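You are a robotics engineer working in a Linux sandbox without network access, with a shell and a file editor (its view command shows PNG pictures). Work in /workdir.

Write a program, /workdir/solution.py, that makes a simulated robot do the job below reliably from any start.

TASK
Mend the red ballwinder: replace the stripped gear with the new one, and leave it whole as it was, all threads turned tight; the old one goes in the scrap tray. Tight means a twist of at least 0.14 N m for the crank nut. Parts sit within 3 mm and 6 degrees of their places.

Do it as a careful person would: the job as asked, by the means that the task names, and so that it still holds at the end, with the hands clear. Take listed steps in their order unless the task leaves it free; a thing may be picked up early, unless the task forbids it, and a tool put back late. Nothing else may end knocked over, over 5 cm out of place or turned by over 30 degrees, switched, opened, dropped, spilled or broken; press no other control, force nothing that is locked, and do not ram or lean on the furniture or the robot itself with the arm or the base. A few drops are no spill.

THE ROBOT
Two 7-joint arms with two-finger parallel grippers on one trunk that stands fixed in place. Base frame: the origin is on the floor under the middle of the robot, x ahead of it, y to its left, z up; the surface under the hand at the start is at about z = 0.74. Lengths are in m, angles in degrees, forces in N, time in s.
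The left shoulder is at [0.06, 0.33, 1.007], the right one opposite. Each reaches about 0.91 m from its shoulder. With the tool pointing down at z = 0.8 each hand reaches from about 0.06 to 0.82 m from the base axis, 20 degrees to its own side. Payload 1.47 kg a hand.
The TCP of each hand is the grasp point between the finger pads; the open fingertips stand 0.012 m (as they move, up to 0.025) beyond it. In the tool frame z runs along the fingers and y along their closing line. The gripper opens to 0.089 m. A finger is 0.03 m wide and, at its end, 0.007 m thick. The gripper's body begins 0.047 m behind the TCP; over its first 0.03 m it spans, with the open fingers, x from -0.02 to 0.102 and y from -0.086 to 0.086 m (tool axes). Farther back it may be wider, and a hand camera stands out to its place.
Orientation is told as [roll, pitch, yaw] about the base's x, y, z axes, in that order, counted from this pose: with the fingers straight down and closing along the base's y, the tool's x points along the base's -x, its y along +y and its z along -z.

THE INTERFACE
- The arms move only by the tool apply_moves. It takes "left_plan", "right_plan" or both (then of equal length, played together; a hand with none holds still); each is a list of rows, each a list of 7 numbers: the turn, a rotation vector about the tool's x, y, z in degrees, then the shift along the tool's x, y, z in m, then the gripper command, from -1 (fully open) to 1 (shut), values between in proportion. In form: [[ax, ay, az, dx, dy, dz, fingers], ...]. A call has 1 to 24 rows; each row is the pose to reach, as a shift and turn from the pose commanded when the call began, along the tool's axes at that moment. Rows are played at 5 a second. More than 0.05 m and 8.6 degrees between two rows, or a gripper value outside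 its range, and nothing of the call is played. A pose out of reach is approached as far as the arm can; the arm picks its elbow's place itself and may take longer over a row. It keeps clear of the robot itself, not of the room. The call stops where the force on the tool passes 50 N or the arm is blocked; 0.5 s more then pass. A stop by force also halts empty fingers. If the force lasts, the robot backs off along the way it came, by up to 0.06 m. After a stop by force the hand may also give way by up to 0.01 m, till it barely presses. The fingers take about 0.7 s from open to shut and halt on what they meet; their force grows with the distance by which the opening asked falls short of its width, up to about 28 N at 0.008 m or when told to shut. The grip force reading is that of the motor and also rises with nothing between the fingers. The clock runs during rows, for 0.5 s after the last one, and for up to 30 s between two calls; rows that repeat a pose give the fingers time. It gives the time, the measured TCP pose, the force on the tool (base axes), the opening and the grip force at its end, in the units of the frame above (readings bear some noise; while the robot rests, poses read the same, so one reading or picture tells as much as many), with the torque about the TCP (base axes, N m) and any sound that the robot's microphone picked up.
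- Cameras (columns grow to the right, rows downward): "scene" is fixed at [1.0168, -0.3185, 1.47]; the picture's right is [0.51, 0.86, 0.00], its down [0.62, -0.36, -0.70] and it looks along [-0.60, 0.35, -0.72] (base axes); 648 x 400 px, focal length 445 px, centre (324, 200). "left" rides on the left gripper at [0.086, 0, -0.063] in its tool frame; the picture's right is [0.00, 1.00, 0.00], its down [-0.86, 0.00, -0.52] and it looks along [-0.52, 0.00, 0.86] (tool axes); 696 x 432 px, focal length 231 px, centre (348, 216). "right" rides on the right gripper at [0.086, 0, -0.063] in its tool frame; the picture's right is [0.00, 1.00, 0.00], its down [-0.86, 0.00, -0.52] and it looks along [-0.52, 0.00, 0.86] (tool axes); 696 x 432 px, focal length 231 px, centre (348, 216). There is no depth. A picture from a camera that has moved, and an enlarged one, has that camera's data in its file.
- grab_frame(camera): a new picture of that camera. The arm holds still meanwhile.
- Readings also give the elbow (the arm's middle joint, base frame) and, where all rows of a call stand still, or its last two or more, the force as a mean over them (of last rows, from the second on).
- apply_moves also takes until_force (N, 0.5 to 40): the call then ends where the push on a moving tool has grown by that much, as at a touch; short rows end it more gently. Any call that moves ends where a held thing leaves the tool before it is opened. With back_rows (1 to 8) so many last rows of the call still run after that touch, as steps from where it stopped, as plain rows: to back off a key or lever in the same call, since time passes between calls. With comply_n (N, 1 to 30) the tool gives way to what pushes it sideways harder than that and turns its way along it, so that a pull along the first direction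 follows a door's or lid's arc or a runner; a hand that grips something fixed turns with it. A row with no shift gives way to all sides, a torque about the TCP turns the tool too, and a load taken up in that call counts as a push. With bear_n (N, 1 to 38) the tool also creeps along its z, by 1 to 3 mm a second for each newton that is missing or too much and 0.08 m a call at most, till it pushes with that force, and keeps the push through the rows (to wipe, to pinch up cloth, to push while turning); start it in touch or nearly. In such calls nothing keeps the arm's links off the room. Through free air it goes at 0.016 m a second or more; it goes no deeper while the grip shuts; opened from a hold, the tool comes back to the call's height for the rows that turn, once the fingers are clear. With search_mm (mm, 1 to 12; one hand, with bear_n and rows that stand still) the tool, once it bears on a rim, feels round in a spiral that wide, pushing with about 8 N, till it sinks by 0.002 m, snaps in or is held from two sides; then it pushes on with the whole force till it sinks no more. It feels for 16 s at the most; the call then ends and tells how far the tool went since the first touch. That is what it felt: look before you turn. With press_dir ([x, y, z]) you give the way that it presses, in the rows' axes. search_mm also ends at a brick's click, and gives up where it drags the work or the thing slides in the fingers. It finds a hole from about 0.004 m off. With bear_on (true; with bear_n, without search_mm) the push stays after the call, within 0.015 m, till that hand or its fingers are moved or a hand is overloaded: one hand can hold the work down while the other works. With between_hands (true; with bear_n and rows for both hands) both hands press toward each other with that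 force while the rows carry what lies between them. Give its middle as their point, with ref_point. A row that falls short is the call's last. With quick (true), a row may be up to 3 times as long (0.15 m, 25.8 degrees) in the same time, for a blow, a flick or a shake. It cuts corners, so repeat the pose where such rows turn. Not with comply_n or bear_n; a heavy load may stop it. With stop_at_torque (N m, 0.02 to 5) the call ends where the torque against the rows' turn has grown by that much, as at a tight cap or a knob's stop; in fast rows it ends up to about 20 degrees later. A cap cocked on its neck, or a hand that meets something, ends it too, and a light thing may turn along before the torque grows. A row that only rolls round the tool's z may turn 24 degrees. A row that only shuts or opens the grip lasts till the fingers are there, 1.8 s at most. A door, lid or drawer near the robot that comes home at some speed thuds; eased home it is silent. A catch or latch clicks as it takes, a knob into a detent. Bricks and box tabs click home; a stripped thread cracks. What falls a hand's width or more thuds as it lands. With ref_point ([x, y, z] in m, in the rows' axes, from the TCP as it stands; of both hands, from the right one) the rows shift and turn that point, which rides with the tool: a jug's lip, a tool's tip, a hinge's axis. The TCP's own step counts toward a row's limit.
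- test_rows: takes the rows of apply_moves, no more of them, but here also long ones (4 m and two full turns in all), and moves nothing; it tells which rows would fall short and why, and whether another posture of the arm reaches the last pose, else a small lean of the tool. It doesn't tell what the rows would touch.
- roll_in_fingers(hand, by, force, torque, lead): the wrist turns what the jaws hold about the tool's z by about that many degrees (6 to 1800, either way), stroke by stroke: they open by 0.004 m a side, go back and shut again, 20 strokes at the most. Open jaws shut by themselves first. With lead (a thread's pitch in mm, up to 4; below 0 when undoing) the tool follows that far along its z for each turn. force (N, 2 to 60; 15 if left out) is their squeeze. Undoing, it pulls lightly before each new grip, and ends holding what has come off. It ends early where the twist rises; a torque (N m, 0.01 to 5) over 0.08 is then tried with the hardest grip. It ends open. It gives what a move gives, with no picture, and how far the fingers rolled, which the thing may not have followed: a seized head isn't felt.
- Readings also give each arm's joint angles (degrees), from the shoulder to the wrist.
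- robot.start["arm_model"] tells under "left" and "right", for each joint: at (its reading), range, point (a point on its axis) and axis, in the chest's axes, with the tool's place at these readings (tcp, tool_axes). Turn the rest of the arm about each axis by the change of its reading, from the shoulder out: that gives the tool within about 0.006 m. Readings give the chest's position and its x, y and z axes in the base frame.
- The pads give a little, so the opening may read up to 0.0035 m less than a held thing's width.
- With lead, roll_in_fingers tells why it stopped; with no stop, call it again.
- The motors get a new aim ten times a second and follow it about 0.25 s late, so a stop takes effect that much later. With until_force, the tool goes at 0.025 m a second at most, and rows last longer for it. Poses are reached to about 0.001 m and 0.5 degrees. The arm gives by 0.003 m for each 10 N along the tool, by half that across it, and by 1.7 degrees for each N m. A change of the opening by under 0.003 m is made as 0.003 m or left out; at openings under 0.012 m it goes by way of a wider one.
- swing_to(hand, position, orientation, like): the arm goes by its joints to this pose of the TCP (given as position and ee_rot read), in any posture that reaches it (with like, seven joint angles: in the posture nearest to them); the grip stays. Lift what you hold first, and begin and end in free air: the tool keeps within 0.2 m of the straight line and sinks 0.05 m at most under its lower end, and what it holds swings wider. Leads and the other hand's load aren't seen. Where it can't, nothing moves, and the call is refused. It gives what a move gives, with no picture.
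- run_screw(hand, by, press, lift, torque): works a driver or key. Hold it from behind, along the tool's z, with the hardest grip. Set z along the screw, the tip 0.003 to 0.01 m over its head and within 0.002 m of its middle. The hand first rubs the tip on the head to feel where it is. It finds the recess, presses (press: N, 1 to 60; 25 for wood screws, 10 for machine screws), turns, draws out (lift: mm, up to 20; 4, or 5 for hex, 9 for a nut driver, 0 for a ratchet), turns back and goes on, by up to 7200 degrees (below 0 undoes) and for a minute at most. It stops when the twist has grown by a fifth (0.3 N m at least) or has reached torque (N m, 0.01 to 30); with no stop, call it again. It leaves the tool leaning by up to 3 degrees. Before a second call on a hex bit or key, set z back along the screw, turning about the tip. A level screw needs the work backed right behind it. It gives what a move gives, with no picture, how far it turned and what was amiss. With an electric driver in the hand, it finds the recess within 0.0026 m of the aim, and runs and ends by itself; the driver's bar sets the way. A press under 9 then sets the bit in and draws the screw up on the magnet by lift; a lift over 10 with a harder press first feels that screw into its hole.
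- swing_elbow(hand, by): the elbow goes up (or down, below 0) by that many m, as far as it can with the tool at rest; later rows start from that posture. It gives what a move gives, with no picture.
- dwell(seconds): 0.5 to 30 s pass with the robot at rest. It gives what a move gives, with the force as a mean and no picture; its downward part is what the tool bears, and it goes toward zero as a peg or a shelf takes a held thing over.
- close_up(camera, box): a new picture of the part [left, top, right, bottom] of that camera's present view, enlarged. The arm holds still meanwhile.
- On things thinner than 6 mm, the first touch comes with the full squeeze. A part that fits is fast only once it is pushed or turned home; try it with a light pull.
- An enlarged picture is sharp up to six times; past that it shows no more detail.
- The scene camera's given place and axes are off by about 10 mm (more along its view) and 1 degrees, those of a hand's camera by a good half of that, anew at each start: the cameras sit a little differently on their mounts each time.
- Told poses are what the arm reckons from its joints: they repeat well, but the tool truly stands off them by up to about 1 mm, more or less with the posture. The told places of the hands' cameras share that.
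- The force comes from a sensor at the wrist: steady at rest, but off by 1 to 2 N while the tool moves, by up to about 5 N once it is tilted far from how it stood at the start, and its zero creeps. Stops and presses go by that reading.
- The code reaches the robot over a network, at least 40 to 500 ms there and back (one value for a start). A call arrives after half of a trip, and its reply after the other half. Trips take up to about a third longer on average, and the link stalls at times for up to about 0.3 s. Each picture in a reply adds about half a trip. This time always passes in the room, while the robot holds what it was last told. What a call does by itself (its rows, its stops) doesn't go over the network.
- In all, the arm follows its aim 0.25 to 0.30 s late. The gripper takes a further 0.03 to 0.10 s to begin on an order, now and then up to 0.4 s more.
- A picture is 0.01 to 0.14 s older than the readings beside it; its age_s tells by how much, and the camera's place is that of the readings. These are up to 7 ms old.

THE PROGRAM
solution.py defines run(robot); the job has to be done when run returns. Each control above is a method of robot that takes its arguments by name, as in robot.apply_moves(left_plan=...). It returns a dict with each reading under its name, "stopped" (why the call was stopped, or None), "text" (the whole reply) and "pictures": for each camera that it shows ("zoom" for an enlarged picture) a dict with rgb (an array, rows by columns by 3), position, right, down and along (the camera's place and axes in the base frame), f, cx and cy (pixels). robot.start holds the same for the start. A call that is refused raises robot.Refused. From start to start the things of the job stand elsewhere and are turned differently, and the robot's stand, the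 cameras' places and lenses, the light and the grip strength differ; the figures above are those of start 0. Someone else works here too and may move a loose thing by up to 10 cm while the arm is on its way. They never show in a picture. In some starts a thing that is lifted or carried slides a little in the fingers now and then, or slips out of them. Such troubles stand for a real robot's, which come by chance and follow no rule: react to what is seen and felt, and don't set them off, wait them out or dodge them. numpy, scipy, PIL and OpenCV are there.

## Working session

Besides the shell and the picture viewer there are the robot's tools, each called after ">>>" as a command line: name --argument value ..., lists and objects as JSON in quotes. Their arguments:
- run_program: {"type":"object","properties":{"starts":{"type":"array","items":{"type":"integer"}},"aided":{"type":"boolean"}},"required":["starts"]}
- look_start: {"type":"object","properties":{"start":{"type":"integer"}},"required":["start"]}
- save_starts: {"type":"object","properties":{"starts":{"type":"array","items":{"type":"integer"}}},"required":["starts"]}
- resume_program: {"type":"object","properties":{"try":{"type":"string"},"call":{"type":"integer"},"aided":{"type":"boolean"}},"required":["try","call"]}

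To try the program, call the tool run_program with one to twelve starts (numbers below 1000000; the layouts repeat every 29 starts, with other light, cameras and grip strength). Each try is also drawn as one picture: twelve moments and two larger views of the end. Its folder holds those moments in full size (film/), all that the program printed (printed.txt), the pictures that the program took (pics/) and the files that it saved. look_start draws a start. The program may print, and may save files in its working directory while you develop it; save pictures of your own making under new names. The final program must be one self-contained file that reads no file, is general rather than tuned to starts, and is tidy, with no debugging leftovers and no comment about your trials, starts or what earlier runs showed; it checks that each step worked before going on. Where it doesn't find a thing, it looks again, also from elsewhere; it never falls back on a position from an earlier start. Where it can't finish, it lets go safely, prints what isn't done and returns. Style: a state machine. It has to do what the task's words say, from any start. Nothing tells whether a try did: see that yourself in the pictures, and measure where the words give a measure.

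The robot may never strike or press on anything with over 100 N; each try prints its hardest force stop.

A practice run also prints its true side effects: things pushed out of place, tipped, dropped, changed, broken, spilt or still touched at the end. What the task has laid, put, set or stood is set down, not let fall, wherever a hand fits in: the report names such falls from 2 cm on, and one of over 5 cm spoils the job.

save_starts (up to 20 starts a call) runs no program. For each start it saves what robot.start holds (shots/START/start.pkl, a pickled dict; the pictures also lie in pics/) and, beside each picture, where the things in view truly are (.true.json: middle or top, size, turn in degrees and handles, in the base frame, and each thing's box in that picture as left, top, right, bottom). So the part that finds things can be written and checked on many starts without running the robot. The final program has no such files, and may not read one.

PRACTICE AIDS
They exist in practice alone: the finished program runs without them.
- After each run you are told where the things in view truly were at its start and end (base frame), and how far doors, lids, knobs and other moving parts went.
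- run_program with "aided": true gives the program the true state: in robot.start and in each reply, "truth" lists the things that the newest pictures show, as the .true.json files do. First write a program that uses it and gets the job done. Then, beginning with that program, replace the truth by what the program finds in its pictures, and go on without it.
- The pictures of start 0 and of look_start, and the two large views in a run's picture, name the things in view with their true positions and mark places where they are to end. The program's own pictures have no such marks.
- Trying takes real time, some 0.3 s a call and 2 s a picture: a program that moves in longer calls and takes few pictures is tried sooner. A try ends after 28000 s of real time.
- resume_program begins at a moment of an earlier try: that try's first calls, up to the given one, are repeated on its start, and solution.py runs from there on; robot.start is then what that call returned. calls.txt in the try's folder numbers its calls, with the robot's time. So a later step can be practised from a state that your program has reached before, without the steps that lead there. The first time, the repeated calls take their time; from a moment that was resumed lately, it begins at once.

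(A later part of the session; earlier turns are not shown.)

```bash
cd /workdir && ls && wc -l src/*.py && cat build.sh && cat src/a_geo.py src/b_vis.py
```

```text
__pycache__
build.sh
dev
m.py
mont.py
pics
runs
shots
solution.py
src
start0
tab.py
  316 src/a_geo.py
  224 src/b_vis.py
  204 src/c_arm.py
  253 src/d_bench.py
  309 src/e_job.py
  474 src/f_run.py
 1780 total
#!/bin/bash
# build.sh [dev file ...]: joins the sources into solution.py
cd /workdir; cat src/*.py "$@" > solution.py; python3 -m py_compile solution.py && wc -l solution.py
"""Replace the stripped gear of the red ballwinder.

The parts are found by fitting edge models to the hand cameras' pictures. A state
machine takes the winder apart, scraps the old gear and builds it up again.
Lengths are in m and angles in degrees; only the models are drawn in mm.
"""
import enum
import functools
import itertools
from dataclasses import dataclass, replace

import cv2
import numpy as np
from scipy.optimize import least_squares
from scipy.spatial.transform import Rotation

MM = 0.001
TABLE = 0.74
UP = np.array([0.0, 0.0, 1.0])
TOOL_DOWN = np.diag([-1.0, 1.0, -1.0])


class Setback(Exception):
    """A step didn't work; the job takes stock and tries again."""


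# ---------------------------------------------------------------- geometry

def turn(x=0.0, y=0.0, z=0.0):
    return Rotation.from_rotvec([x, y, z], degrees=True).as_matrix()


def turn_vector(R):
    return Rotation.from_matrix(R).as_rotvec(degrees=True)


def wrap(angle, period=360.0):
    return (angle + period / 2) % period - period / 2


def heading(angle):
    return np.array([np.cos(np.radians(angle)), np.sin(np.radians(angle)), 0.0])


def bearing(v):
    return np.degrees(np.arctan2(v[1], v[0]))


def yaw_and_lean(R):
    """Splits R into a turn about the vertical and a lean after it (a turn vector)."""
    axis = np.cross(UP, R[:, 2])
    sine = np.linalg.norm(axis)
    angle = np.degrees(np.arctan2(sine, R[2, 2]))
    lean = axis / sine * angle if sine > 1e-9 else np.array([angle, 0.0, 0.0])
    return bearing((turn(*-lean) @ R)[:, 0]), lean


class Pose:
    """A place and its axes; `pose @ other` carries a pose or points along."""

    def __init__(self, p=(0, 0, 0), R=np.eye(3)):
        self.p, self.R = np.array(p, float), np.array(R, float)

    @staticmethod
    def step(d):
        """The pose for three shifts in mm and three turns."""
        return Pose(np.asarray(d[:3]) * MM, turn(*d[3:]))

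    def __matmul__(self, other):
        if isinstance(other, Pose):
            return Pose(self.p + self.R @ other.p, self.R @ other.R)
        return np.asarray(other, float) @ self.R.T + self.p

    def shifted(self, v):
        return Pose(self.p + v, self.R)

    @property
    def inverse(self):
        return Pose(-self.R.T @ self.p, self.R.T)

    @property
    def yaw(self):
        return yaw_and_lean(self.R)[0]

    @property
    def tilt(self):
        return np.degrees(np.arccos(np.clip(self.R[2, 2], -1, 1)))

    def gap(self, other):
        return np.linalg.norm(self.p - other.p), np.linalg.norm(turn_vector(self.R.T @ other.R))


# ---------------------------------------------------------------- models

def circle(radius, count, x=0.0, y=0.0, phase=0.0):
    a = np.radians(phase + np.arange(count) * 360 / count)
    return np.column_stack([x + radius * np.cos(a), y + radius * np.sin(a)])


def rectangle(x0, x1, y0, y1):
    return np.array([[x0, y0], [x1, y0], [x1, y1], [x0, y1]], float)


def teeth(count, x=0.0, phase=0.0):
    """The outline of a gear of module 2."""
    tooth = np.array([[count - 2.5, -2], [count + 2, -0.95], [count + 2, 0.95], [count - 2.5, 2]])
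    turns = [turn(z=phase + 360 * k / count)[:2, :2] for k in range(count)]
    return np.vstack([tooth @ R.T for R in turns]) + [x, 0]


def at_height(outline, z):
    return np.column_stack([outline, np.full(len(outline), z)]) * MM


class Shape:
    """The edges that show in a picture, and the convex solids that hide things or are in the way."""

    def __init__(self):
        self.points, self.tangents, self.surface = np.zeros((3, 0, 3))
        self.core = np.zeros((0, 3))    # points at which its colour shows
        self.round_sides, self.solids = [], []

    def line(self, a, b, count):
        along = (np.arange(count)[:, None] + 0.5) / count
        self.points = np.vstack([self.points, a + (b - a) * along])
        self.tangents = np.vstack([self.tangents, np.tile((b - a) / np.linalg.norm(b - a), (count, 1))])

    def loop(self, outline, z, spacing):
        corners = at_height(outline, z)
        for a, b in zip(corners, np.roll(corners, -1, 0)):
            self.line(a, b, max(1, round(np.linalg.norm(b - a) / MM / spacing)))

    def ring(self, radius, z, count, x=0.0, y=0.0):
        self.points = np.vstack([self.points, at_height(circle(radius, count, x, y), z)])
        self.tangents = np.vstack([self.tangents, at_height(circle(1 / MM, count, phase=90), 0)])

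    def solid(self, low_outline, z0, z1, high_outline=None):
        low = at_height(low_outline, z0)
        high = at_height(low_outline if high_outline is None else high_outline, z1)
        normals = np.cross(np.roll(low, -1, 0) - low, high - low)
        normals /= np.linalg.norm(normals, axis=1)[:, None]
        offsets = np.r_[(normals * low).sum(1), high[0, 2], -low[0, 2]]
        self.solids.append((np.vstack([low, high]), np.vstack([normals, UP, -UP]), offsets))
        rings = [low + (high - low) * f for f in np.linspace(0, 1, 2 + int((z1 - z0) / 15))]
        rings += [cap.mean(0) + (cap - cap.mean(0)) * f for cap in (low, high) for f in (0.4, 0.7, 0.85)]
        dots = [np.linspace(a, b, 1 + int(np.linalg.norm(b - a) / 0.005), endpoint=False)
                for ring in rings for a, b in zip(ring, np.roll(ring, -1, 0))]
        self.surface = np.vstack([self.surface, *dots])
        self.core = np.vstack([self.core, 0.8 * np.vstack(dots) + 0.1 * (low + high).mean(0)])

    def cone(self, r0, z0, r1, z1, count=0, x=0.0, y=0.0):
        """A round solid; `count` points mark each side of its silhouette."""
        self.solid(circle(r0, 16, x, y), z0, z1, circle(r1, 16, x, y))
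        if count:
            self.round_sides.append((np.array([x, y, 0]) * MM, r0 * MM, z0 * MM, r1 * MM, z1 * MM, count))

    def edges(self, eye):
        """Edge points and their directions, with the silhouettes as seen from `eye`."""
        points, tangents = [self.points], [self.tangents]
        for centre, r0, z0, r1, z1, count in self.round_sides:
            away = eye - centre
            cosine = (r0 + (r1 - r0) * (eye[2] - z0) / (z1 - z0)) / np.hypot(*away[:2])
            for side in (1, -1) if abs(cosine) < 1 else ():
                out = heading(bearing(away) + side * np.degrees(np.arccos(cosine)))
                a, b = centre + r0 * out + z0 * UP, centre + r1 * out + z1 * UP
                points.append(a + (b - a) * (np.arange(count)[:, None] + 0.5) / count)
                tangents.append(np.tile((b - a) / np.linalg.norm(b - a), (count, 1)))
        return np.vstack(points), np.vstack(tangents)

    def hides(self, points, eye):
        hidden = np.zeros(len(points), bool)
        for _, normals, offsets in self.solids:
            rate = (eye - points) @ normals.T
            rate[np.abs(rate) < 1e-12] = 1e-12
            t = (offsets - 0.12 * MM - points @ normals.T) / rate
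            hidden |= np.where(rate > 0, t, 1).min(1) > np.where(rate < 0, t, 0).max(1)
        return hidden

    def contains(self, points):
        return np.any([(points @ normals.T < offsets - MM).all(1) for _, normals, offsets in self.solids], axis=0)


PINS = (-37, 56.5)
SPINDLE_TOP = 73.6 * MM


def winder_shape():
    """The winder without its loose parts: origin under the spindle, x toward the spool."""
    s = Shape()
    s.solid(rectangle(-55, 145, -45, 45), 0, 20)
    s.cone(11, 20, 11, 23)
    s.ring(11, 23, 40)
    s.cone(4, 23, 4, 72.2, 20)
    s.cone(4, 72.2, 3, 73.6)
    s.ring(3, 73.6, 20)
    for x in PINS:
        s.cone(6, 20, 6, 36, x=x)
        s.ring(6, 36, 24, x)
        s.cone(3, 36, 3, 44, 3, x)
        s.cone(3, 44, 1.8, 47, x=x)
        s.ring(1.8, 47, 10, x)
    s.cone(29.5, 23, 29.5, 33, x=PINS[1])
    s.loop(teeth(32, PINS[1], 180 / 32), 33, 5)
    s.cone(30, 49, 30, 52, x=101)
    s.ring(30, 52, 48, 101)
    s.cone(16, 52, 16, 111, 12, 101)
    s.cone(18, 111, 14, 116, x=101)
    s.cone(2, 20, 8, 105, x=137, y=37)
    s.core = at_height([(x, y) for y in (-41, -34, 34, 41) for x in range(-50, 90, 12)], 20)
    return s


def gear_shape():
    s = Shape()
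    s.cone(21.5, 0, 21.5, 10)
    s.loop(teeth(24), 10, 2.5)
    s.cone(12, 10, 12, 23, 6)
    s.ring(12, 10, 36)
    s.ring(12, 23, 36)
    boss = circle(9.85, 6, phase=30)
    s.solid(boss, 23, 32)
    s.loop(boss, 23, 2)
    s.loop(boss, 32, 1.2)
    for a, b in zip(at_height(boss, 23), at_height(boss, 32)):
        s.line(a, b, 4)
    s.ring(4.35, 32, 36)
    s.cone(26.4, 0, 26.4, 1)
    s.loop(teeth(24), 0, 5)
    s.ring(4.35, 0, 16)
    s.surface = np.vstack([s.surface, at_height(circle(26, 32), 10)])
    return s


def guard_shape():
    s = Shape()
    plate = rectangle(-46, 65.5, -27, 27)
    s.solid(plate, 0, 8)
    s.loop(plate, 0, 3)
    s.loop(plate, 8, 3)
    s.ring(13, 8, 40)
    for x in PINS:
        s.ring(3.6, 8, 12, x)
    return s


def crank_shape():
    s = Shape()
    s.cone(16, 0, 16, 15, 8)
    s.cone(16, 15, 15, 16)
    s.ring(16, 0, 40)
    s.ring(15, 16, 48)
    s.ring(4.5, 16, 24)
    s.loop(circle(10.6, 6, phase=30), 0, 3)
    arm = rectangle(-7.6, 7.6, -52.7, -12)
    s.solid(arm, 8.8, 15.4)
    s.loop(arm, 8.8, 3)
    s.loop(arm, 15.4, 3)
    for a, b in zip(at_height(arm[:2], 8.8), at_height(arm[:2], 15.4)):
        s.line(a, b, 3)
    black = s.core
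    s.cone(6.4, 15.4, 8.5, 43, 10, y=-45)
    s.cone(8.5, 43, 5, 49, 3, y=-45)
    s.ring(5, 49, 16, y=-45)
    s.core = black
    return s


def nut_shape():
    s = Shape()
    s.cone(8.5, 0, 8.5, 2.7, 2)
    s.cone(8.5, 2.7, 12.85, 5)
    s.cone(12.85, 5, 12.85, 14, 6)
    s.cone(12.85, 14, 12.2, 15)
    for radius, z, count in ((4.8, 0, 20), (8.5, 0, 32), (12.85, 5, 32), (12.2, 15, 48), (4.75, 15, 28)):
        s.ring(radius, z, count)
    return s


def tray_shape():
    s = Shape()
    corners = [circle(8, 12, *(57.35 * heading(a + 45))[:2], phase=a)[:4] for a in range(0, 360, 90)]
    s.loop(np.vstack(corners), 18.9, 3)
    s.solid(rectangle(-42, 42, -42, 42), 0, 4)
    for x0, x1, y0, y1 in ((-50, -46, -46, 46), (46, 50, -46, 46), (-46, 46, -50, -46), (-46, 46, 46, 50)):
        s.solid(rectangle(x0, x1, y0, y1), 12, 18.5)
    return s


def board_shape():
    s = Shape()
    s.solid(rectangle(-55, 55, -55, 55), 0, 8)
    s.loop(rectangle(-49, 49, -49, 49), 8, 3)
    s.cone(3.5, 8, 3.5, 23, 12)
    s.ring(3, 23, 16)
    return s


def fingertip(opening):
    """How far the fingertips stand beyond the TCP; they move on an arc."""
    return np.sqrt(0.0485 ** 2 - ((opening - 0.023) / 2) ** 2) - 0.0232


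@functools.lru_cache(maxsize=64)
def hand_shape(opening, with_body):
    """The gripper in the hand's frame: z runs up the arm, x away from the camera."""
    s = Shape()
    tip, half = -fingertip(opening) / MM, opening / 2 / MM
    for side in (1, -1):
        for x, y0, y1, z0, z1 in ((15, 0, 7, tip, tip + 42), (9, 7, 14, tip + 15, tip + 42),
                                  (17, 0, 42, tip + 41, 48)):
            s.solid(rectangle(-x, x, *sorted([side * (half + y0), side * (half + y1)])), z0, z1)
    if with_body:
        s.solid(rectangle(-102, 20, -half - 42, half + 42), 47, 77)
        s.solid(circle(55, 12), 77, 200)
        s.surface = np.vstack([s.surface, *(at_height(circle(r, 72), z) for r in (80, 105, 130) for z in (200, 290))])
    return s


# ---------------------------------------------------------------- vision

# How freely a fit may shift (mm) and turn a thing, by axis.
ON_TABLE = (20, 20, 0.01, 0.01, 0.01, 10)
UPRIGHT = (20, 20, 20, 0.01, 0.01, 10)
LOOSE = (20, 20, 20, 15, 15, 15)


def told_camera(picture):
    u, _, vt = np.linalg.svd(np.array([picture["right"], picture["down"], picture["along"]]).T)
    return Pose(picture["position"], u @ vt)


def edge_maps(image):
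    """For twelve directions, how clearly an edge runs that way at each pixel."""
    image = cv2.GaussianBlur(image, (0, 0), 0.8)
    scale = 0.25 / (image.mean(2, keepdims=True) + 40)
    gx, gy = (cv2.Sobel(image, cv2.CV_32F, dx, 1 - dx) * scale for dx in (1, 0))
    xx, xy, yy = (gx * gx).sum(2), (gx * gy).sum(2), (gy * gy).sum(2)
    strength, total = np.tanh(np.sqrt(xx + yy) / 0.2), xx + yy + 1e-9
    maps = []
    for c, s, _ in (heading(a).tolist() for a in range(0, 180, 15)):
        share = (xx * s * s - 2 * xy * s * c + yy * c * c) / total
        maps.append(strength * share * share * share)
    return maps


def tint_of(rgb):
    """How warm and how pink colours are, whatever their brightness."""
    return np.log(rgb + 8.0) @ np.array([[1, 1], [0, -2], [-1, 1]], np.float32)


def some_of(rows, count):
    return rows[np.linspace(0, len(rows) - 1, min(count, len(rows))).astype(int)]


def distinct(poses, count, shift, angle=180):
    """The first poses that differ from one another by a shift or an angle."""
    kept = []
    for pose in poses:
        if len(kept) < count and all(np.linalg.norm(pose.p - other.p) > shift or pose.gap(other)[1] > angle
                                     for other in kept):
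            kept.append(pose)
    return kept


def group_edges(group, eye):
    """The edge points that show apart from `eye`, and their directions. A group is a list of (shape, pose)."""
    edges = [(place, *shape.edges(place.inverse @ eye)) for shape, place in group]
    points = np.vstack([place @ p for place, p, _ in edges])
    tangents = np.vstack([t @ place.R.T for place, _, t in edges])
    shown = np.flatnonzero(~hidden(points, eye, group))
    rays = points[shown] - eye
    cells = np.rint(rays / np.linalg.norm(rays, axis=1)[:, None] * np.linalg.norm(eye) / (1.6 * MM))
    apart = np.sort(shown[np.unique(cells @ [1, 1e4, 1e8], return_index=True)[1]])
    return points[apart], tangents[apart]


def hidden(points, eye, things):
    covered = np.zeros(len(points), bool)
    for shape, pose in things:
        covered |= shape.hides(pose.inverse @ points, pose.inverse @ eye)
    return covered


class View:
    """A picture and its camera."""

    def __init__(self, picture, mount, fingers, table_tint):
        self.image = cv2.GaussianBlur(np.asarray(picture["rgb"], np.float32), (0, 0), 0.8)
        self.focal, self.centre = picture["f"], np.array([picture["cx"], picture["cy"]])
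        self.told = told_camera(picture)
        self.camera = self.told @ mount
        self.fingers, self.table_tint = fingers, table_tint

    def uncovered(self):
        """An image that is 0 on the fingers and 1 elsewhere."""
        mask, (shape, hand) = np.ones(self.image.shape[:2], np.uint8), self.fingers
        for corners, _, _ in shape.solids:
            cv2.fillConvexPoly(mask, cv2.convexHull(self.project(hand @ corners).astype(np.int32)), 0)
        return mask

    def project(self, points):
        seen = (points - self.camera.p) @ self.camera.R
        return self.centre + self.focal * seen[..., :2] / np.maximum(seen[..., 2:], 1e-4)

    def inside(self, pixels):
        return ((pixels > 4) & (pixels < np.array(self.image.shape[1::-1]) - 4)).all(-1)

    def sample(self, pixels, image=None):
        pixels = (pixels - 0.5).astype(np.float32)
        return cv2.remap(self.image if image is None else image, pixels[..., 0], pixels[..., 1],
                         cv2.INTER_LINEAR, borderMode=cv2.BORDER_REPLICATE)

    def edges(self, group, pose, others=()):
        """The group's edge points in view: in its own frame, as pixels, and their normals there."""
        points, tangents = group_edges(group, pose.inverse @ self.camera.p)
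        pixels = self.project(pose @ points)
        along = self.project(pose @ (points + tangents * 1e-4)) - pixels
        length = np.linalg.norm(along, axis=1)
        seen = self.inside(pixels) & (length > 1e-6)
        seen[seen] = ~hidden(pose @ points[seen], self.camera.p, [*others, self.fingers])
        return points[seen], pixels[seen], along[seen, ::-1] * [1, -1] / length[seen, None]

    def nearest_edges(self, pixels, normals, reach):
        """How far along each normal the likeliest edge lies, and how clear it is."""
        steps = np.arange(-reach - 2.0, reach + 3)
        lines = pixels[:, None] + steps[:, None] * normals[:, None]
        across = normals[:, None, ::-1] * [-1, 1]
        colours = sum(self.sample(lines + k * across) for k in (-1.5, 0, 1.5)) / 3
        slope = np.linalg.norm(colours[:, 2:] - colours[:, :-2], axis=2)
        contrast = slope / (colours[:, 1:-1].mean(2) + 40)
        peaks = (slope[:, 1:-1] >= slope[:, 2:]) & (slope[:, 1:-1] > slope[:, :-2])
        merit = peaks * np.tanh(contrast[:, 1:-1] / 0.25) * np.exp(-0.5 * (steps[2:-2] / (0.6 * reach)) ** 2)
        i, j = np.arange(len(pixels)), merit.argmax(1) + 1
        a, b, c = slope[i, j - 1], slope[i, j], slope[i, j + 1]
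        offsets = steps[j + 1] + np.clip(0.5 * (a - c) / np.minimum(a - 2 * b + c, -1e-6), -0.5, 0.5)
        return offsets, np.clip((contrast[i, j] - 0.03) / 0.08, 0, 1) * (merit.max(1) > 0)

    def fit(self, group, pose, spread, others=(), slack=2.5):
        """Draws a group onto the picture's edges from `slack` mm off; gives (match, pose)."""
        per_mm = self.focal * MM / np.linalg.norm(pose.p - self.camera.p)
        spread, change = np.array(spread, float), np.zeros(6)

        def placed(d):
            return Pose(pose.p + d[:3] * MM, turn(*d[3:]) @ pose.R)

        for reach in np.geomspace(max(3, slack * per_mm), 2.6, 3 if slack < 1 else 6).round().astype(int):
            points, pixels, normals = self.edges(group, placed(change), others)
            if len(points) < 30:
                return 0.0, pose
            offsets, weights = self.nearest_edges(pixels, normals, reach)
            slopes = np.column_stack([((self.project(placed(change + d) @ points) - pixels) * normals).sum(1)
                                      for d in np.eye(6) * 0.01]) / 0.01
            step = np.zeros(6)
            for scale in (0.6, 0.4, 0.25, 0.2):
                weighted = slopes.T * weights / (1 + ((slopes @ step - offsets) / (scale * reach)) ** 2) ** 2
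                step = np.linalg.solve(weighted @ slopes + np.diag(spread ** -2),
                                       weighted @ offsets - change / spread ** 2)
            change = change + step
        match = (weights * np.exp(-((slopes @ step - offsets) / 1.5) ** 2)).sum() / (len(points) + 10)
        return match, placed(change)

    def best_fit(self, group, guesses, spread, others=(), slack=2.5):
        return max((self.fit(group, guess, spread, others, slack) for guess in guesses), key=lambda f: f[0])

    def from_above(self, x, y, z):
        """The picture as a map of the level plane at z."""
        pixels = self.project(np.stack([x, y, np.full_like(x, z)], -1))
        row, column = np.array(x.shape) // 2
        stride = np.linalg.norm(pixels[row, column + 1] - pixels[row, column])
        image = cv2.GaussianBlur(self.image, (0, 0), min(0.4 * stride, 8)) if stride > 2 else None
        return self.sample(pixels, image), self.inside(pixels) & (cv2.erode(self.sample(pixels, self.uncovered), None) > 0)

    def search(self, group, tint, rests, centre, half, cell):
        """Slides a group, lying in each of its rests, over a square round `centre`; gives poses, the best first."""
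        extent = max(np.linalg.norm(place @ shape.surface, axis=1).max() for shape, place in group)
        n, rim = int(half / cell), int((extent + max(np.hypot(*rest.p[:2]) for rest in rests)) / cell) + 3
        ticks = np.arange(-n - rim, n + rim + 1) * cell
        x, y = np.meshgrid(ticks + centre[0], ticks + centre[1])

        @functools.cache
        def maps(level):
            image, seen = self.from_above(x, y, centre[2] + level * 2 * cell)
            tinted = self.has_tint(image, tint).astype(np.float32)
            patches = np.maximum(tinted - cv2.blur(tinted, (int(2.5 * extent / cell),) * 2), 0)
            return [m * seen for m in (*edge_maps(image), patches)]

        def mean_along(points, layers):
            total = np.zeros((2 * n + 1,) * 2, np.float32)
            cells = np.rint(points / [cell, cell, 2 * cell]).astype(int) + [rim, rim, 0]
            for (column, row, level), layer in zip(cells.tolist(), layers):
                total += maps(level)[layer][row:row + 2 * n + 1, column:column + 2 * n + 1]
            return total / len(points)

        found, eye, core = [], self.camera.p - centre, some_of(group[0][0].core, 24)
        for rest in rests:
            points, tangents = group_edges(group, rest.inverse @ eye)
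            points, tangents = rest @ some_of(points, 120), some_of(tangents, 120) @ rest.R.T
            directions = np.rint(bearing((tangents - np.outer(tangents[:, 2], eye / eye[2])).T) / 15).astype(int)
            score = mean_along(points, directions % 12) * (0.3 + mean_along(rest @ core, [12] * len(core)))
            for _ in range(1 + 40 // (len(rests) + 7)):
                _, best, _, (column, row) = cv2.minMaxLoc(score)
                found.append((best, rest.shifted(centre + np.array([column - n, row - n, 0]) * cell)))
                cv2.circle(score, (column, row), max(3, n // 12), 0, -1)
        return [pose for _, pose in sorted(found, key=lambda f: -f[0])]

    def colours(self, points):
        return self.sample(self.project(points)[None])[0]

    def lightness(self):
        return np.percentile(self.image[::4, ::4].mean(2), 75)

    def has_tint(self, rgb, ranges):
        warmth, pinkness = np.moveaxis(tint_of(rgb) - self.table_tint, -1, 0)
        values = warmth, pinkness, rgb.mean(-1) / self.lightness
        return np.all([(value > low) & (value < high) for value, (low, high) in zip(values, ranges)], axis=0)

    def behind(self, point, z):
        """The place at height z that the camera sees in line with this point."""
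        ray = point - self.camera.p
        return point + ray * (z - point[2]) / ray[2]


def solve_mount(sightings, guess):
    """The camera's mounting error and the pose on the table of the thing that all sightings show."""
    def unpack(d):
        return Pose.step(d[:6]), Pose([*guess.p[:2] + d[6:8] * MM, TABLE], turn(z=guess.yaw + d[8]))

    def misses(d):
        mount, pose = unpack(d)
        for view, points, pixels in sightings:
            view.camera = view.told @ mount
            yield (view.project(pose @ points) - pixels) * np.linalg.norm(pose.p - view.camera.p) / view.focal

    def cost(d):
        return np.concatenate([d[:3] / 8, d[3:6] / 0.5, *(m.ravel() / np.sqrt(len(m)) / (0.08 * MM) for m in misses(d))])

    best = least_squares(cost, np.zeros(9)).x
    return *unpack(best), max(np.linalg.norm(m, axis=1).mean() for m in misses(best))
```

```bash
cd /workdir && cat src/c_arm.py src/d_bench.py
```

```text
# ---------------------------------------------------------------- arms

FULL_OPENING = 0.0888
UPPER_ARM, FOREARM, WRIST_OFFSET, WRIST_TO_TCP = 0.2977, 0.3512, 0.076, 0.2468
UPPER_ARM_BEND, FOREARM_BEND = 10.16, 12.77
TURN_STEP = 8
LIFTED = TABLE + 0.12
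PICTURE = np.array([696, 432])


class Link:
    """The robot and its newest readings."""

    def __init__(self, robot):
        self.robot, self.readings = robot, robot.start

    def call(self, control, **arguments):
        try:
            reply = getattr(self.robot, control)(**arguments)
        except self.robot.Refused as refusal:
            raise Setback(f"{control} was refused: {refusal}") from None
        if "left_position" in reply:
            self.readings = reply
        return reply


class Arm:
    """One arm. Its poses are those of the hand: level when the fingers point straight down."""

    def __init__(self, link, side):
        self.link, self.side, self.sign = link, side, 1 if side == "left" else -1
        start = link.readings
        chest = Pose(start["chest position"], np.array(start["chest axes"]).T)
        self.shoulder = chest @ [0.06, 0.33 * self.sign, 0]
        self.aim = self.pose
        self.fingers = -1.0
        picture = start["pictures"][side]
        self.focal, self.told_mount = picture["f"], self.pose.inverse @ told_camera(picture)
        self.table_tint = np.median(tint_of(np.asarray(picture["rgb"])[80:280, 150:550]), axis=(0, 1))
        self.mount, self.calibrated = Pose(), False

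    def reading(self, name):
        return self.link.readings[f"{self.side}_{name}"]

    @property
    def pose(self):
        return Pose(self.reading("position"), Rotation.from_euler("xyz", self.reading("ee_rot"), True).as_matrix())

    @property
    def opening(self):
        return float(self.reading("gripper_width"))

    def spare_reach(self, hand):
        x, y, z = (hand @ [0, 0, WRIST_TO_TCP] - self.shoulder) @ hand.R
        return UPPER_ARM + FOREARM - np.hypot(np.hypot(x, y) - WRIST_OFFSET, z)

    def wrist_angle(self, hand):
        """How far the hand is rolled, 0 to 360; the wrist can't pass the ends."""
        return (hand.yaw - self.outward(hand @ [0, 0, WRIST_TO_TCP])) % 360

    def strain(self, hand):
        """How awkward a pose is for this arm; endless if it can't take it, or lift a part from there."""
        spare = self.spare_reach(hand.shifted(max(0.0, LIFTED - hand.p[2]) * UP))
        sideways = abs(np.degrees(np.arcsin(hand.R[:, 2] @ heading(self.outward(hand.p) + 90))))
        rolled = abs(self.wrist_angle(hand) - 180) + 0.6 * sideways
        camera_is_low = hand.R[2, 0] > 0.52
        if spare < 0.003 or rolled > 168 or sideways > 47 or hand.tilt > 60 or camera_is_low:
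            return np.inf
        return (hand.tilt / 20 + (sideways / 20) ** 2 + max(0, 0.03 - spare) * 60 + max(0, spare - 0.3) * 15
                + (max(0, rolled - 125) / 30) ** 2)

    def outward(self, point):
        return bearing(point - self.shoulder)

    def drawn_in(self, hand, spare):
        """The pose, shifted toward the shoulder if it leaves less reach to spare than that."""
        while self.spare_reach(hand) < spare:
            hand = hand.shifted(-0.002 * heading(self.outward(hand.p)))
        return hand

    def viewpoint(self, point, distance, wrist_angle):
        """A pose that points at `point`, leaning outward only as far as the reach asks."""
        outward = self.outward(point)
        for lean in range(0, 50, 3):
            R = turn(*(lean * heading(outward - 90))) @ turn(z=outward + wrist_angle)
            hand = Pose(point + distance * R[:, 2], R)
            if self.spare_reach(hand) > 0.015:
                return hand
        raise Setback(f"too far for the {self.side} hand to look at")

    def roll_to(self, goal):
        """How far the hand has to yaw on its way to goal, going round the way that the wrist allows."""
        joint = 180 + self.sign * self.reading("joint angles")[6]
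        begin = joint + wrap(self.wrist_angle(self.aim) - joint)
        allowed = self.wrist_angle(goal) - begin + self.outward(goal.p) - self.outward(self.aim.p)
        return allowed + wrap(goal.yaw - self.aim.yaw - allowed)

    @staticmethod
    def between(start, goal, step, roll=None):
        """Poses from start (left out) to goal."""
        (yaw0, lean0), (yaw1, lean1) = yaw_and_lean(start.R), yaw_and_lean(goal.R)
        roll = wrap(yaw1 - yaw0) if roll is None else roll
        count = np.ceil(max(np.linalg.norm(goal.p - start.p) / step,
                            np.hypot(roll, np.linalg.norm(lean1 - lean0)) / TURN_STEP, 1))
        return [Pose(start.p + (goal.p - start.p) * f, turn(*(lean0 + (lean1 - lean0) * f)) @ turn(z=yaw0 + roll * f))
                for f in np.arange(1, count + 1) / count]

    def play(self, poses, **options):
        """Runs through poses; gives the reason if the robot stopped on the way."""
        for first in range(0, len(poses), 24):
            part = poses[first:first + 24]
            moves = [self.aim.inverse @ pose for pose in part]
            rows = [[*(TOOL_DOWN @ turn_vector(m.R)).tolist(), *(TOOL_DOWN @ m.p).tolist(), self.fingers]
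                    for m in moves]
            stopped = self.link.call("apply_moves", **{f"{self.side}_plan": rows}, **options)["stopped"]
            shift, angle = self.pose.gap(part[-1])
            if not stopped and (shift > 0.008 or angle > 4):
                stopped = "the hand fell short"
            self.aim = self.pose if stopped else part[-1]
            if stopped:
                return stopped
        return None

    def move(self, *goals, step=0.025):
        poses = [self.aim]
        for goal in goals:
            poses += self.between(poses[-1], goal, step)
        stopped = self.play(poses[1:])
        if stopped:
            raise Setback(f"the {self.side} hand was stopped: {stopped}")

    def feel(self, goal, force, step):
        """Goes toward goal; True if it touched something first."""
        return self.play(self.between(self.aim, goal, step), until_force=force) is not None

    def home_in(self, goal, point):
        """Sinks to goal in stages, steering a point of the hand onto its line; gives the offset that this took."""
        offset, height = np.zeros(3), self.aim.p[2] - goal.p[2]
        for left, gain in ((0.75, 0), (0.5, 0.5), (0.25, 0.33), (0, 0.25)):
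            if self.feel(goal.shifted(left * height * UP + offset), 4, 0.003):
                raise Setback(f"the {self.side} hand met something on its way down")
            offset += gain * (goal @ point - self.pose @ point) * [1, 1, 0]
        return offset

    def feel_round(self):
        """Bears down lightly and feels round in a spiral until the held part sinks."""
        self.play([self.aim] * 3, bear_n=5, search_mm=2, press_dir=(TOOL_DOWN @ self.aim.R.T @ -UP).tolist())
        self.aim = self.pose

    def settle(self, goal, point=(0, 0, -0.025)):
        """Takes out what the joints' friction leaves of the way to goal, judged at a point of the hand."""
        for attempt in range(8):
            now = self.pose
            miss, angle = goal @ point - now @ point, now.gap(goal)[1]
            if np.hypot(*miss[:2]) < (0.3 + 0.04 * attempt) * MM and abs(miss[2]) < 0.8 * MM and angle < 1:
                break
            R = turn(*(0.5 * turn_vector(goal.R @ now.R.T))) @ self.aim.R if angle > 0.7 else self.aim.R
            self.play([Pose(self.aim @ point + 0.8 * miss - R @ point, R)])

    def set_opening(self, opening):
        self.fingers = float(np.clip(1 - 2 * opening / FULL_OPENING, -1, 1))
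        self.play([self.aim])

    def swing(self, position, yaw):
        """Goes to a level pose by the joints, with the elbow straight above the arm's line."""
        hand = Pose(position, turn(z=yaw))
        wrist = hand @ [0, 0, WRIST_TO_TCP] - self.shoulder
        out = np.hypot(*wrist[:2]) - WRIST_OFFSET
        a, b, d = UPPER_ARM, FOREARM, min(np.hypot(out, wrist[2]), UPPER_ARM + FOREARM - 1e-4)
        shoulder = np.degrees(np.arctan2(out, wrist[2]) - np.arccos((a * a + d * d - b * b) / (2 * a * d)))
        elbow = np.degrees(np.arccos((d * d - a * a - b * b) / (2 * a * b)))
        shoulder, elbow = shoulder - UPPER_ARM_BEND, elbow + UPPER_ARM_BEND + FOREARM_BEND
        joints = [-self.sign * self.outward(hand.p), shoulder, 0, elbow, 0, 180 - shoulder - elbow,
                  self.sign * (self.wrist_angle(hand) - 180)]
        stopped = self.link.call("swing_to", hand=self.side, position=hand.p.tolist(),
                                 orientation=[0, 0, float(wrap(yaw))], like=[float(q) for q in joints])["stopped"]
        self.aim = self.pose
        if stopped:
            raise Setback(f"the {self.side} arm was stopped: {stopped}")

    def roll(self, **arguments):
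        """Turns the thing between the fingers, stroke by stroke."""
        reply = self.link.call("roll_in_fingers", hand=self.side, **arguments)
        self.aim = self.pose
        self.fingers = 1.0 if self.reading("grasp_force") > 5 else 1 - 2 * self.opening / FULL_OPENING
        return reply["stopped"] or ""

    def camera(self, hand):
        return hand @ self.told_mount @ self.mount

    def view(self, point=None, radius=None):
        """The whole picture, or a close-up of the ball of `radius` round `point`."""
        if point is None:
            picture = self.link.call("grab_frame", camera=self.side)["pictures"][self.side]
        else:
            seen = self.camera(self.pose).inverse @ point
            depth = max(seen[2], 0.02)
            half = PICTURE / PICTURE[1] * np.clip(self.focal * radius * np.linalg.norm(seen) / depth ** 2, 36, 216)
            middle = np.clip(PICTURE / 2 + self.focal * seen[:2] / depth, half, PICTURE - half)
            box = np.rint([*(middle - half), *(middle + half)]).astype(int).tolist()
            picture = self.link.call("close_up", camera=self.side, box=box)["pictures"]["zoom"]
        return View(picture, self.mount, (hand_shape(round(self.opening, 3), False), self.pose), self.table_tint)


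# ---------------------------------------------------------------- the things on the bench

# Ranges of warmth and pinkness, counted from those of the table top, and of lightness within the picture.
RED = ((-0.4, 1), (0.15, 2))
YELLOW = ((-0.2, 3), (-2, -0.3))
BRONZE = ((0.07, 0.55), (-0.32, -0.06))
GREY = ((-0.68, -0.18), (-0.1, 0.15))
BLACK = (*GREY, (0, 0.7))
BLUE = ((-2, -0.4), (-0.1, 0.3))
ANY_YAW = tuple(range(0, 360, 15))


def spun(step, span=360, lean=np.eye(3)):
    return [turn(z=yaw) @ lean for yaw in range(0, span, step)]


def pinches(width, place, yaws, roll=0):
    """Places where two fingers can hold a part: a width, and a frame whose y is their closing line."""
    return [(width * MM, Pose(np.array(place) * MM, turn(z=yaw) @ turn(x=roll))) for yaw in yaws]


@dataclass(frozen=True)
class Kind:
    shape: Shape
    tint: tuple
    middle: tuple           # of a ball that holds it
    radius: float
    stable: list            # the turns in which it lies on a level top, the upright one first
    spread: tuple = LOOSE
    steepest: int = 0       # how far it may be tilted when it leans on something
    symmetry: int = 360
    lookalikes: tuple = ()  # yaws at which most of its edges fit as well
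    seat: float = 0.0       # height on the winder
    seat_yaws: tuple = (0,)
    entry: float = SPINDLE_TOP  # height at which it begins to fit closely
    width: float = 0.0      # between the fingers
    tips: tuple = ()        # where the middle of the fingertips goes
    grip_yaws: tuple = ()
    pitches: tuple = (0,)
    pinches: tuple = ()

    def lying(self, turns):
        """Its poses in these turns, with its middle over the origin and its lowest point level with it."""
        return [Pose(-R @ self.middle * [1, 1, 0] - (self.shape.surface @ R[2]).min() * UP, R) for R in turns]

    def rests(self):
        return self.lying(self.stable)

    def leanings(self):
        leans = [turn(x=tilt) @ turn(z=yaw) for tilt in range(15, self.steepest + 1, 15)
                 for yaw in np.arange(0, self.symmetry, 5 if self.symmetry < 360 else 15 / heading(tilt)[1])]
        return self.lying([R for lean in leans for R in spun(15, lean=lean)])

    def grips(self):
        """Ways to hold it for fitting: (its pose in the hand's frame, its width, how poor a grip that is)."""
        for (rank, yaw), pitch in itertools.product(enumerate(self.grip_yaws), self.pitches):
            tips = Pose(self.tips + 0.015 * abs(heading(pitch)[1]) * UP, turn(z=yaw) @ turn(y=pitch))
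            second_best = rank if len(self.grip_yaws) == 2 else 0
            yield (tips @ Pose(fingertip(self.width) * UP)).inverse, self.width, (pitch / 8) ** 2 + second_best

    def rough_grips(self, pose):
        """Ways to get hold of it at all, however it lies."""
        for pitch, flip, skew in itertools.product(range(0, 360, 6), (0, 180), (0, -10, 10)):
            approach = Pose(R=turn(y=pitch) @ turn(z=flip) @ turn(x=skew))
            for width, frame in self.pinches:
                if (pose.R @ frame.R @ approach.R)[2, 2] < 0.66:
                    continue
                for x, y, depth in itertools.product((0, -8, 8), (0, -3, 3), (9, 6, 3.5)):
                    z = fingertip(width) - depth * MM - width / 2 * abs(heading(skew)[1])
                    hand = frame @ approach @ Pose((x * MM, y * MM, z))
                    yield hand.inverse, width, abs(skew) / 4 + abs(x) / 8 + abs(y) / 3 + 8 / depth

    def fits_between_fingers(self, held, width):
        x, y, z = (held @ self.shape.surface).T
        between = (np.abs(x) < 0.016) & (z > -fingertip(width))
        return z.max() < 0.04 and np.abs(y[between]).max() < width / 2 + 0.005


GEAR = Kind(gear_shape(), GREY, (0, 0, 0.014), 0.03,
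            spun(5, 15) + [R for yaw in (0, 5, 10) for R in spun(10, lean=turn(x=123) @ turn(z=yaw))],
            steepest=135, symmetry=15, lookalikes=(15, 30, 45), seat=0.023, seat_yaws=ANY_YAW[::4],
            width=0.024, tips=(0, 0, 0.0125), grip_yaws=ANY_YAW, pitches=(0, -6, 6, -12, 12, -18, 18),
            pinches=(*pinches(24, (0, 0, 20), ANY_YAW[:12]), *pinches(52, (0, 0, 5), ANY_YAW[:12])))
KINDS = {
    "winder": Kind(winder_shape(), RED, (0.012, 0, 0.045), 0.06, spun(4), UPRIGHT),
    "tray": Kind(tray_shape(), GREY, (0, 0, 0.015), 0.065, spun(5, 90), ON_TABLE),
    "board": Kind(board_shape(), BLUE, (0, 0, 0.01), 0.07, spun(5, 90), ON_TABLE),
    "new gear": GEAR,
    "old gear": replace(GEAR, tint=BRONZE),
    "guard": Kind(guard_shape(), YELLOW, (0.01, 0, 0.006), 0.06, spun(4), steepest=90,
                  seat=0.036, entry=0.047, width=0.054, tips=(0.01, 0, 0.0012), grip_yaws=(0, 180),
                  pinches=tuple(pinch for x in (10, -28, 48) for pinch in (
                      *pinches(54, (x, 0, 7), [0]), *pinches(8, (x, 22, 4), [0], 90), *pinches(8, (x, -22, 4), [0], 90)))),
    "crank": Kind(crank_shape(), BLACK, (0, -0.016, 0.018), 0.042,
                  [R for x, y in ((13.5, 0), (-147, 0), (9, 92), (9, -92)) for R in spun(6, lean=turn(x=x) @ turn(y=y))],
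                  steepest=165, seat=0.046, entry=0.066,
                  width=0.032, tips=(0, 0, 0.003), grip_yaws=(-90, 90), pitches=(0, -6, 6, -12, 12),
                  pinches=(*pinches(32, (0, 0, 8), [90]), *pinches(68.7, (0, -18.3, 11), [0]),
                           *pinches(16.5, (0, -45, 37), ANY_YAW[:12:3]), *pinches(16, (0, 0, 8), [0], 90))),
    "nut": Kind(nut_shape(), YELLOW, (0, 0, 0.009), 0.018, [turn(), turn(x=180), *spun(10, lean=turn(x=90))],
                steepest=165, symmetry=1, seat=0.0628, seat_yaws=ANY_YAW,
                width=0.026, tips=(0, 0, 0.0047), grip_yaws=ANY_YAW,
                pinches=(*pinches(26, (0, 0, 7.5), ANY_YAW[:12]), *pinches(15, (0, 0, 7.5), [0], 90))),
}
PARTS = ("nut", "crank", "guard", "old gear", "new gear")
WOBBLY = ("nut", "crank")
FINISHED_STACK = ["new gear", "guard", "crank", "nut"]
LEDGES = (0, 0.022, 0.045, 0.066)   # heights at which a fallen part may come to lie
TRAY_FLOOR = 0.004
THREAD_LENGTH = 0.0075
GOOD_MATCH, SURE_MATCH = 0.5, 0.66


def shows_peg(view, board):
    """The board has a wooden peg in the middle of its blue mat; the tray is of one colour."""
    peg, mat = (np.median(view.colours(board @ at_height(circle(radius, 12), z)), axis=0) + 5
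                for radius, z in ((1.5, 21), (22, 8)))
    return peg[0] / peg[2] > 1.3 * mat[0] / mat[2]


class Relief:
    """A map of the highest point at each place, with things grown by a margin."""

    CELL, CORNER, SIZE = 0.002, np.array([0.0, -0.9]), np.array([600, 900])

    def __init__(self, things, margin):
        heights = np.full(self.SIZE[::-1], TABLE, np.float32)
        solids = [pose @ corners for shape, pose in things for corners, _, _ in shape.solids]
        for corners in sorted(solids, key=lambda c: c[:, 2].max()):
            cv2.fillConvexPoly(heights, cv2.convexHull(self.cells(corners)), float(corners[:, 2].max()))
        for shape, pose in things:
            np.maximum.at(heights, tuple(self.cells(pose @ shape.points).T[::-1]), (pose @ shape.points)[:, 2])
        across = 2 * round(margin / self.CELL) + 1
        self.heights = cv2.dilate(heights, cv2.getStructuringElement(cv2.MORPH_ELLIPSE, (across, across)))

    @classmethod
    def cells(cls, points):
        return np.clip(np.rint((points[:, :2] - cls.CORNER) / cls.CELL), 0, cls.SIZE - 1).astype(np.int32)

    def headroom(self, points):
        columns, rows = self.cells(points).T
        return (points[:, 2] - self.heights[rows, columns]).min()


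class Bench:
    """Where everything was last seen. The stack lists what is on the spindle, lowest first."""

    def __init__(self):
        self.pose = {"winder": Pose()}
        self.stack = ["old gear", "guard", "crank", "nut"]
        self.pose.update({name: self.seat(name) for name in self.stack})
        self.nut_is_tight = True
        self.bare = np.zeros(Relief.SIZE[::-1], bool)

    def seat(self, name):
        return self.pose["winder"] @ Pose(KINDS[name].seat * UP)

    def off_seat(self, name):
        """A part's pose as seen from its seat."""
        return self.seat(name).inverse @ self.pose[name]

    def is_seated(self, name):
        off = self.off_seat(name)
        height = THREAD_LENGTH + 0.002 if name == "nut" else 0.003 if name == "crank" else 0.0015
        yaw = min(abs(wrap(off.yaw - allowed)) for allowed in KINDS[name].seat_yaws)
        return (np.hypot(*off.p[:2]) < 0.0025 and off.p[2] < height and off.tilt < (9 if name == "crank" else 4)
                and (name == "nut" or yaw < 12))

    def is_on_spindle(self, name):
        part = self.pose["winder"].inverse @ self.pose[name]
        return np.hypot(*part.p[:2]) < 0.008 and part.p[2] < SPINDLE_TOP and part.tilt < 25

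    def is_astray(self, name):
        """Whether a part lies overturned, leaning or on top of something."""
        if name in self.stack or name not in self.pose or name == "old gear" and self.is_scrapped():
            return False
        kind, pose = KINDS[name], self.pose[name]
        return (pose @ kind.shape.surface)[:, 2].min() > TABLE + 0.014 or pose.R[2] @ kind.stable[0][2] < 0.9

    def is_scrapped(self):
        if "old gear" in self.stack or not {"old gear", "tray"} <= set(self.pose):
            return False
        x, y, z = self.pose["tray"].inverse @ (self.pose["old gear"] @ GEAR.middle)
        return max(abs(x), abs(y)) < 0.03 and z < 0.033

    def members(self, name):
        """A thing and the parts that sit firmly on it."""
        firm = [part for part in self.stack if self.nut_is_tight or part not in WOBBLY]
        return [name, *firm] if name == "winder" else [name]

    def group(self, name):
        if name != "winder":
            return [(KINDS[name].shape, Pose())]
        return [(KINDS[n].shape, self.pose[name].inverse @ self.pose[n]) for n in self.members(name)]

    def things(self, without=()):
        return [(KINDS[name].shape, pose) for name, pose in self.pose.items() if name not in without]

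    def note(self, name, pose):
        """Records where a thing is; the stack goes with the winder."""
        if name == "winder":
            motion = pose @ self.pose[name].inverse
            self.pose.update({n: motion @ self.pose[n] for n in self.stack})
        self.pose[name] = pose
        if name in PARTS and name not in self.stack and self.is_on_spindle(name):
            self.stack.append(name)
        if name in self.stack and name not in WOBBLY and self.is_seated(name):
            self.pose[name] = self.seat(name) @ Pose(R=turn(z=self.off_seat(name).yaw * (name != "guard")))

    def forget(self, name):
        del self.pose[name]
        if name in self.stack:
            self.stack.remove(name)
            self.nut_is_tight = False

    def has_room(self, name, pose):
        """Whether a thing could lie like this: on something, and inside nothing else."""
        shape, others = KINDS[name].shape, self.things(without=[name])
        if any(other.contains(place.inverse @ (pose @ shape.core)).mean() > 0.1 for other, place in others):
            return False
        points = pose @ shape.surface
        lowest = points[:, 2].min() - TABLE
        return abs(lowest) < 0.006 or lowest > 0 and Relief(others, 0.004).headroom(points) < 0.006

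    def note_bare_table(self, view):
        """Marks the places that look like the plain table top in this picture."""
        x, y = (np.indices(Relief.SIZE[::-1])[::-1].T * Relief.CELL + Relief.CORNER).T
        image, seen = view.from_above(x, y, TABLE)
        image = cv2.GaussianBlur(image, (0, 0), 1.5) + 10
        tint = image / image.sum(2, keepdims=True)
        near = seen & (np.hypot(x - self.pose["winder"].p[0], y - self.pose["winder"].p[1]) < 0.3)
        if near.any():
            rough = np.abs(np.log(image / cv2.GaussianBlur(image, (0, 0), 5))).max(2) > 0.1
            self.bare |= seen & ~rough & (np.linalg.norm(tint - np.median(tint[near], 0), axis=2) < 0.06)

    def note_clutter(self, points):
        (left, top), (right, bottom) = np.percentile(Relief.cells(points), (0, 100), axis=0).astype(int)
        self.bare[top:bottom, left:right] = False

    def free_spots(self, name, near):
        """Places on the table with room for a part and the fingers, the best first."""
        room = KINDS[name].radius + 0.025
        taken = Relief(self.things(without=[name]), room).heights > TABLE + MM
        across = round(2 * room / Relief.CELL)
        clutter = 1 - cv2.blur(self.bare.astype(np.float32), (across, across))
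        spots = np.array([(x, y, TABLE) for x in np.arange(0.36, 0.76, 0.02) for y in np.arange(-0.4, 0.41, 0.02)])
        columns, rows = Relief.cells(spots).T
        cost = np.linalg.norm((spots - near)[:, :2], axis=1) + 2 * clutter[rows, columns]
        return [spots[i] for i in np.argsort(cost) if not taken[rows[i], columns[i]]]
```

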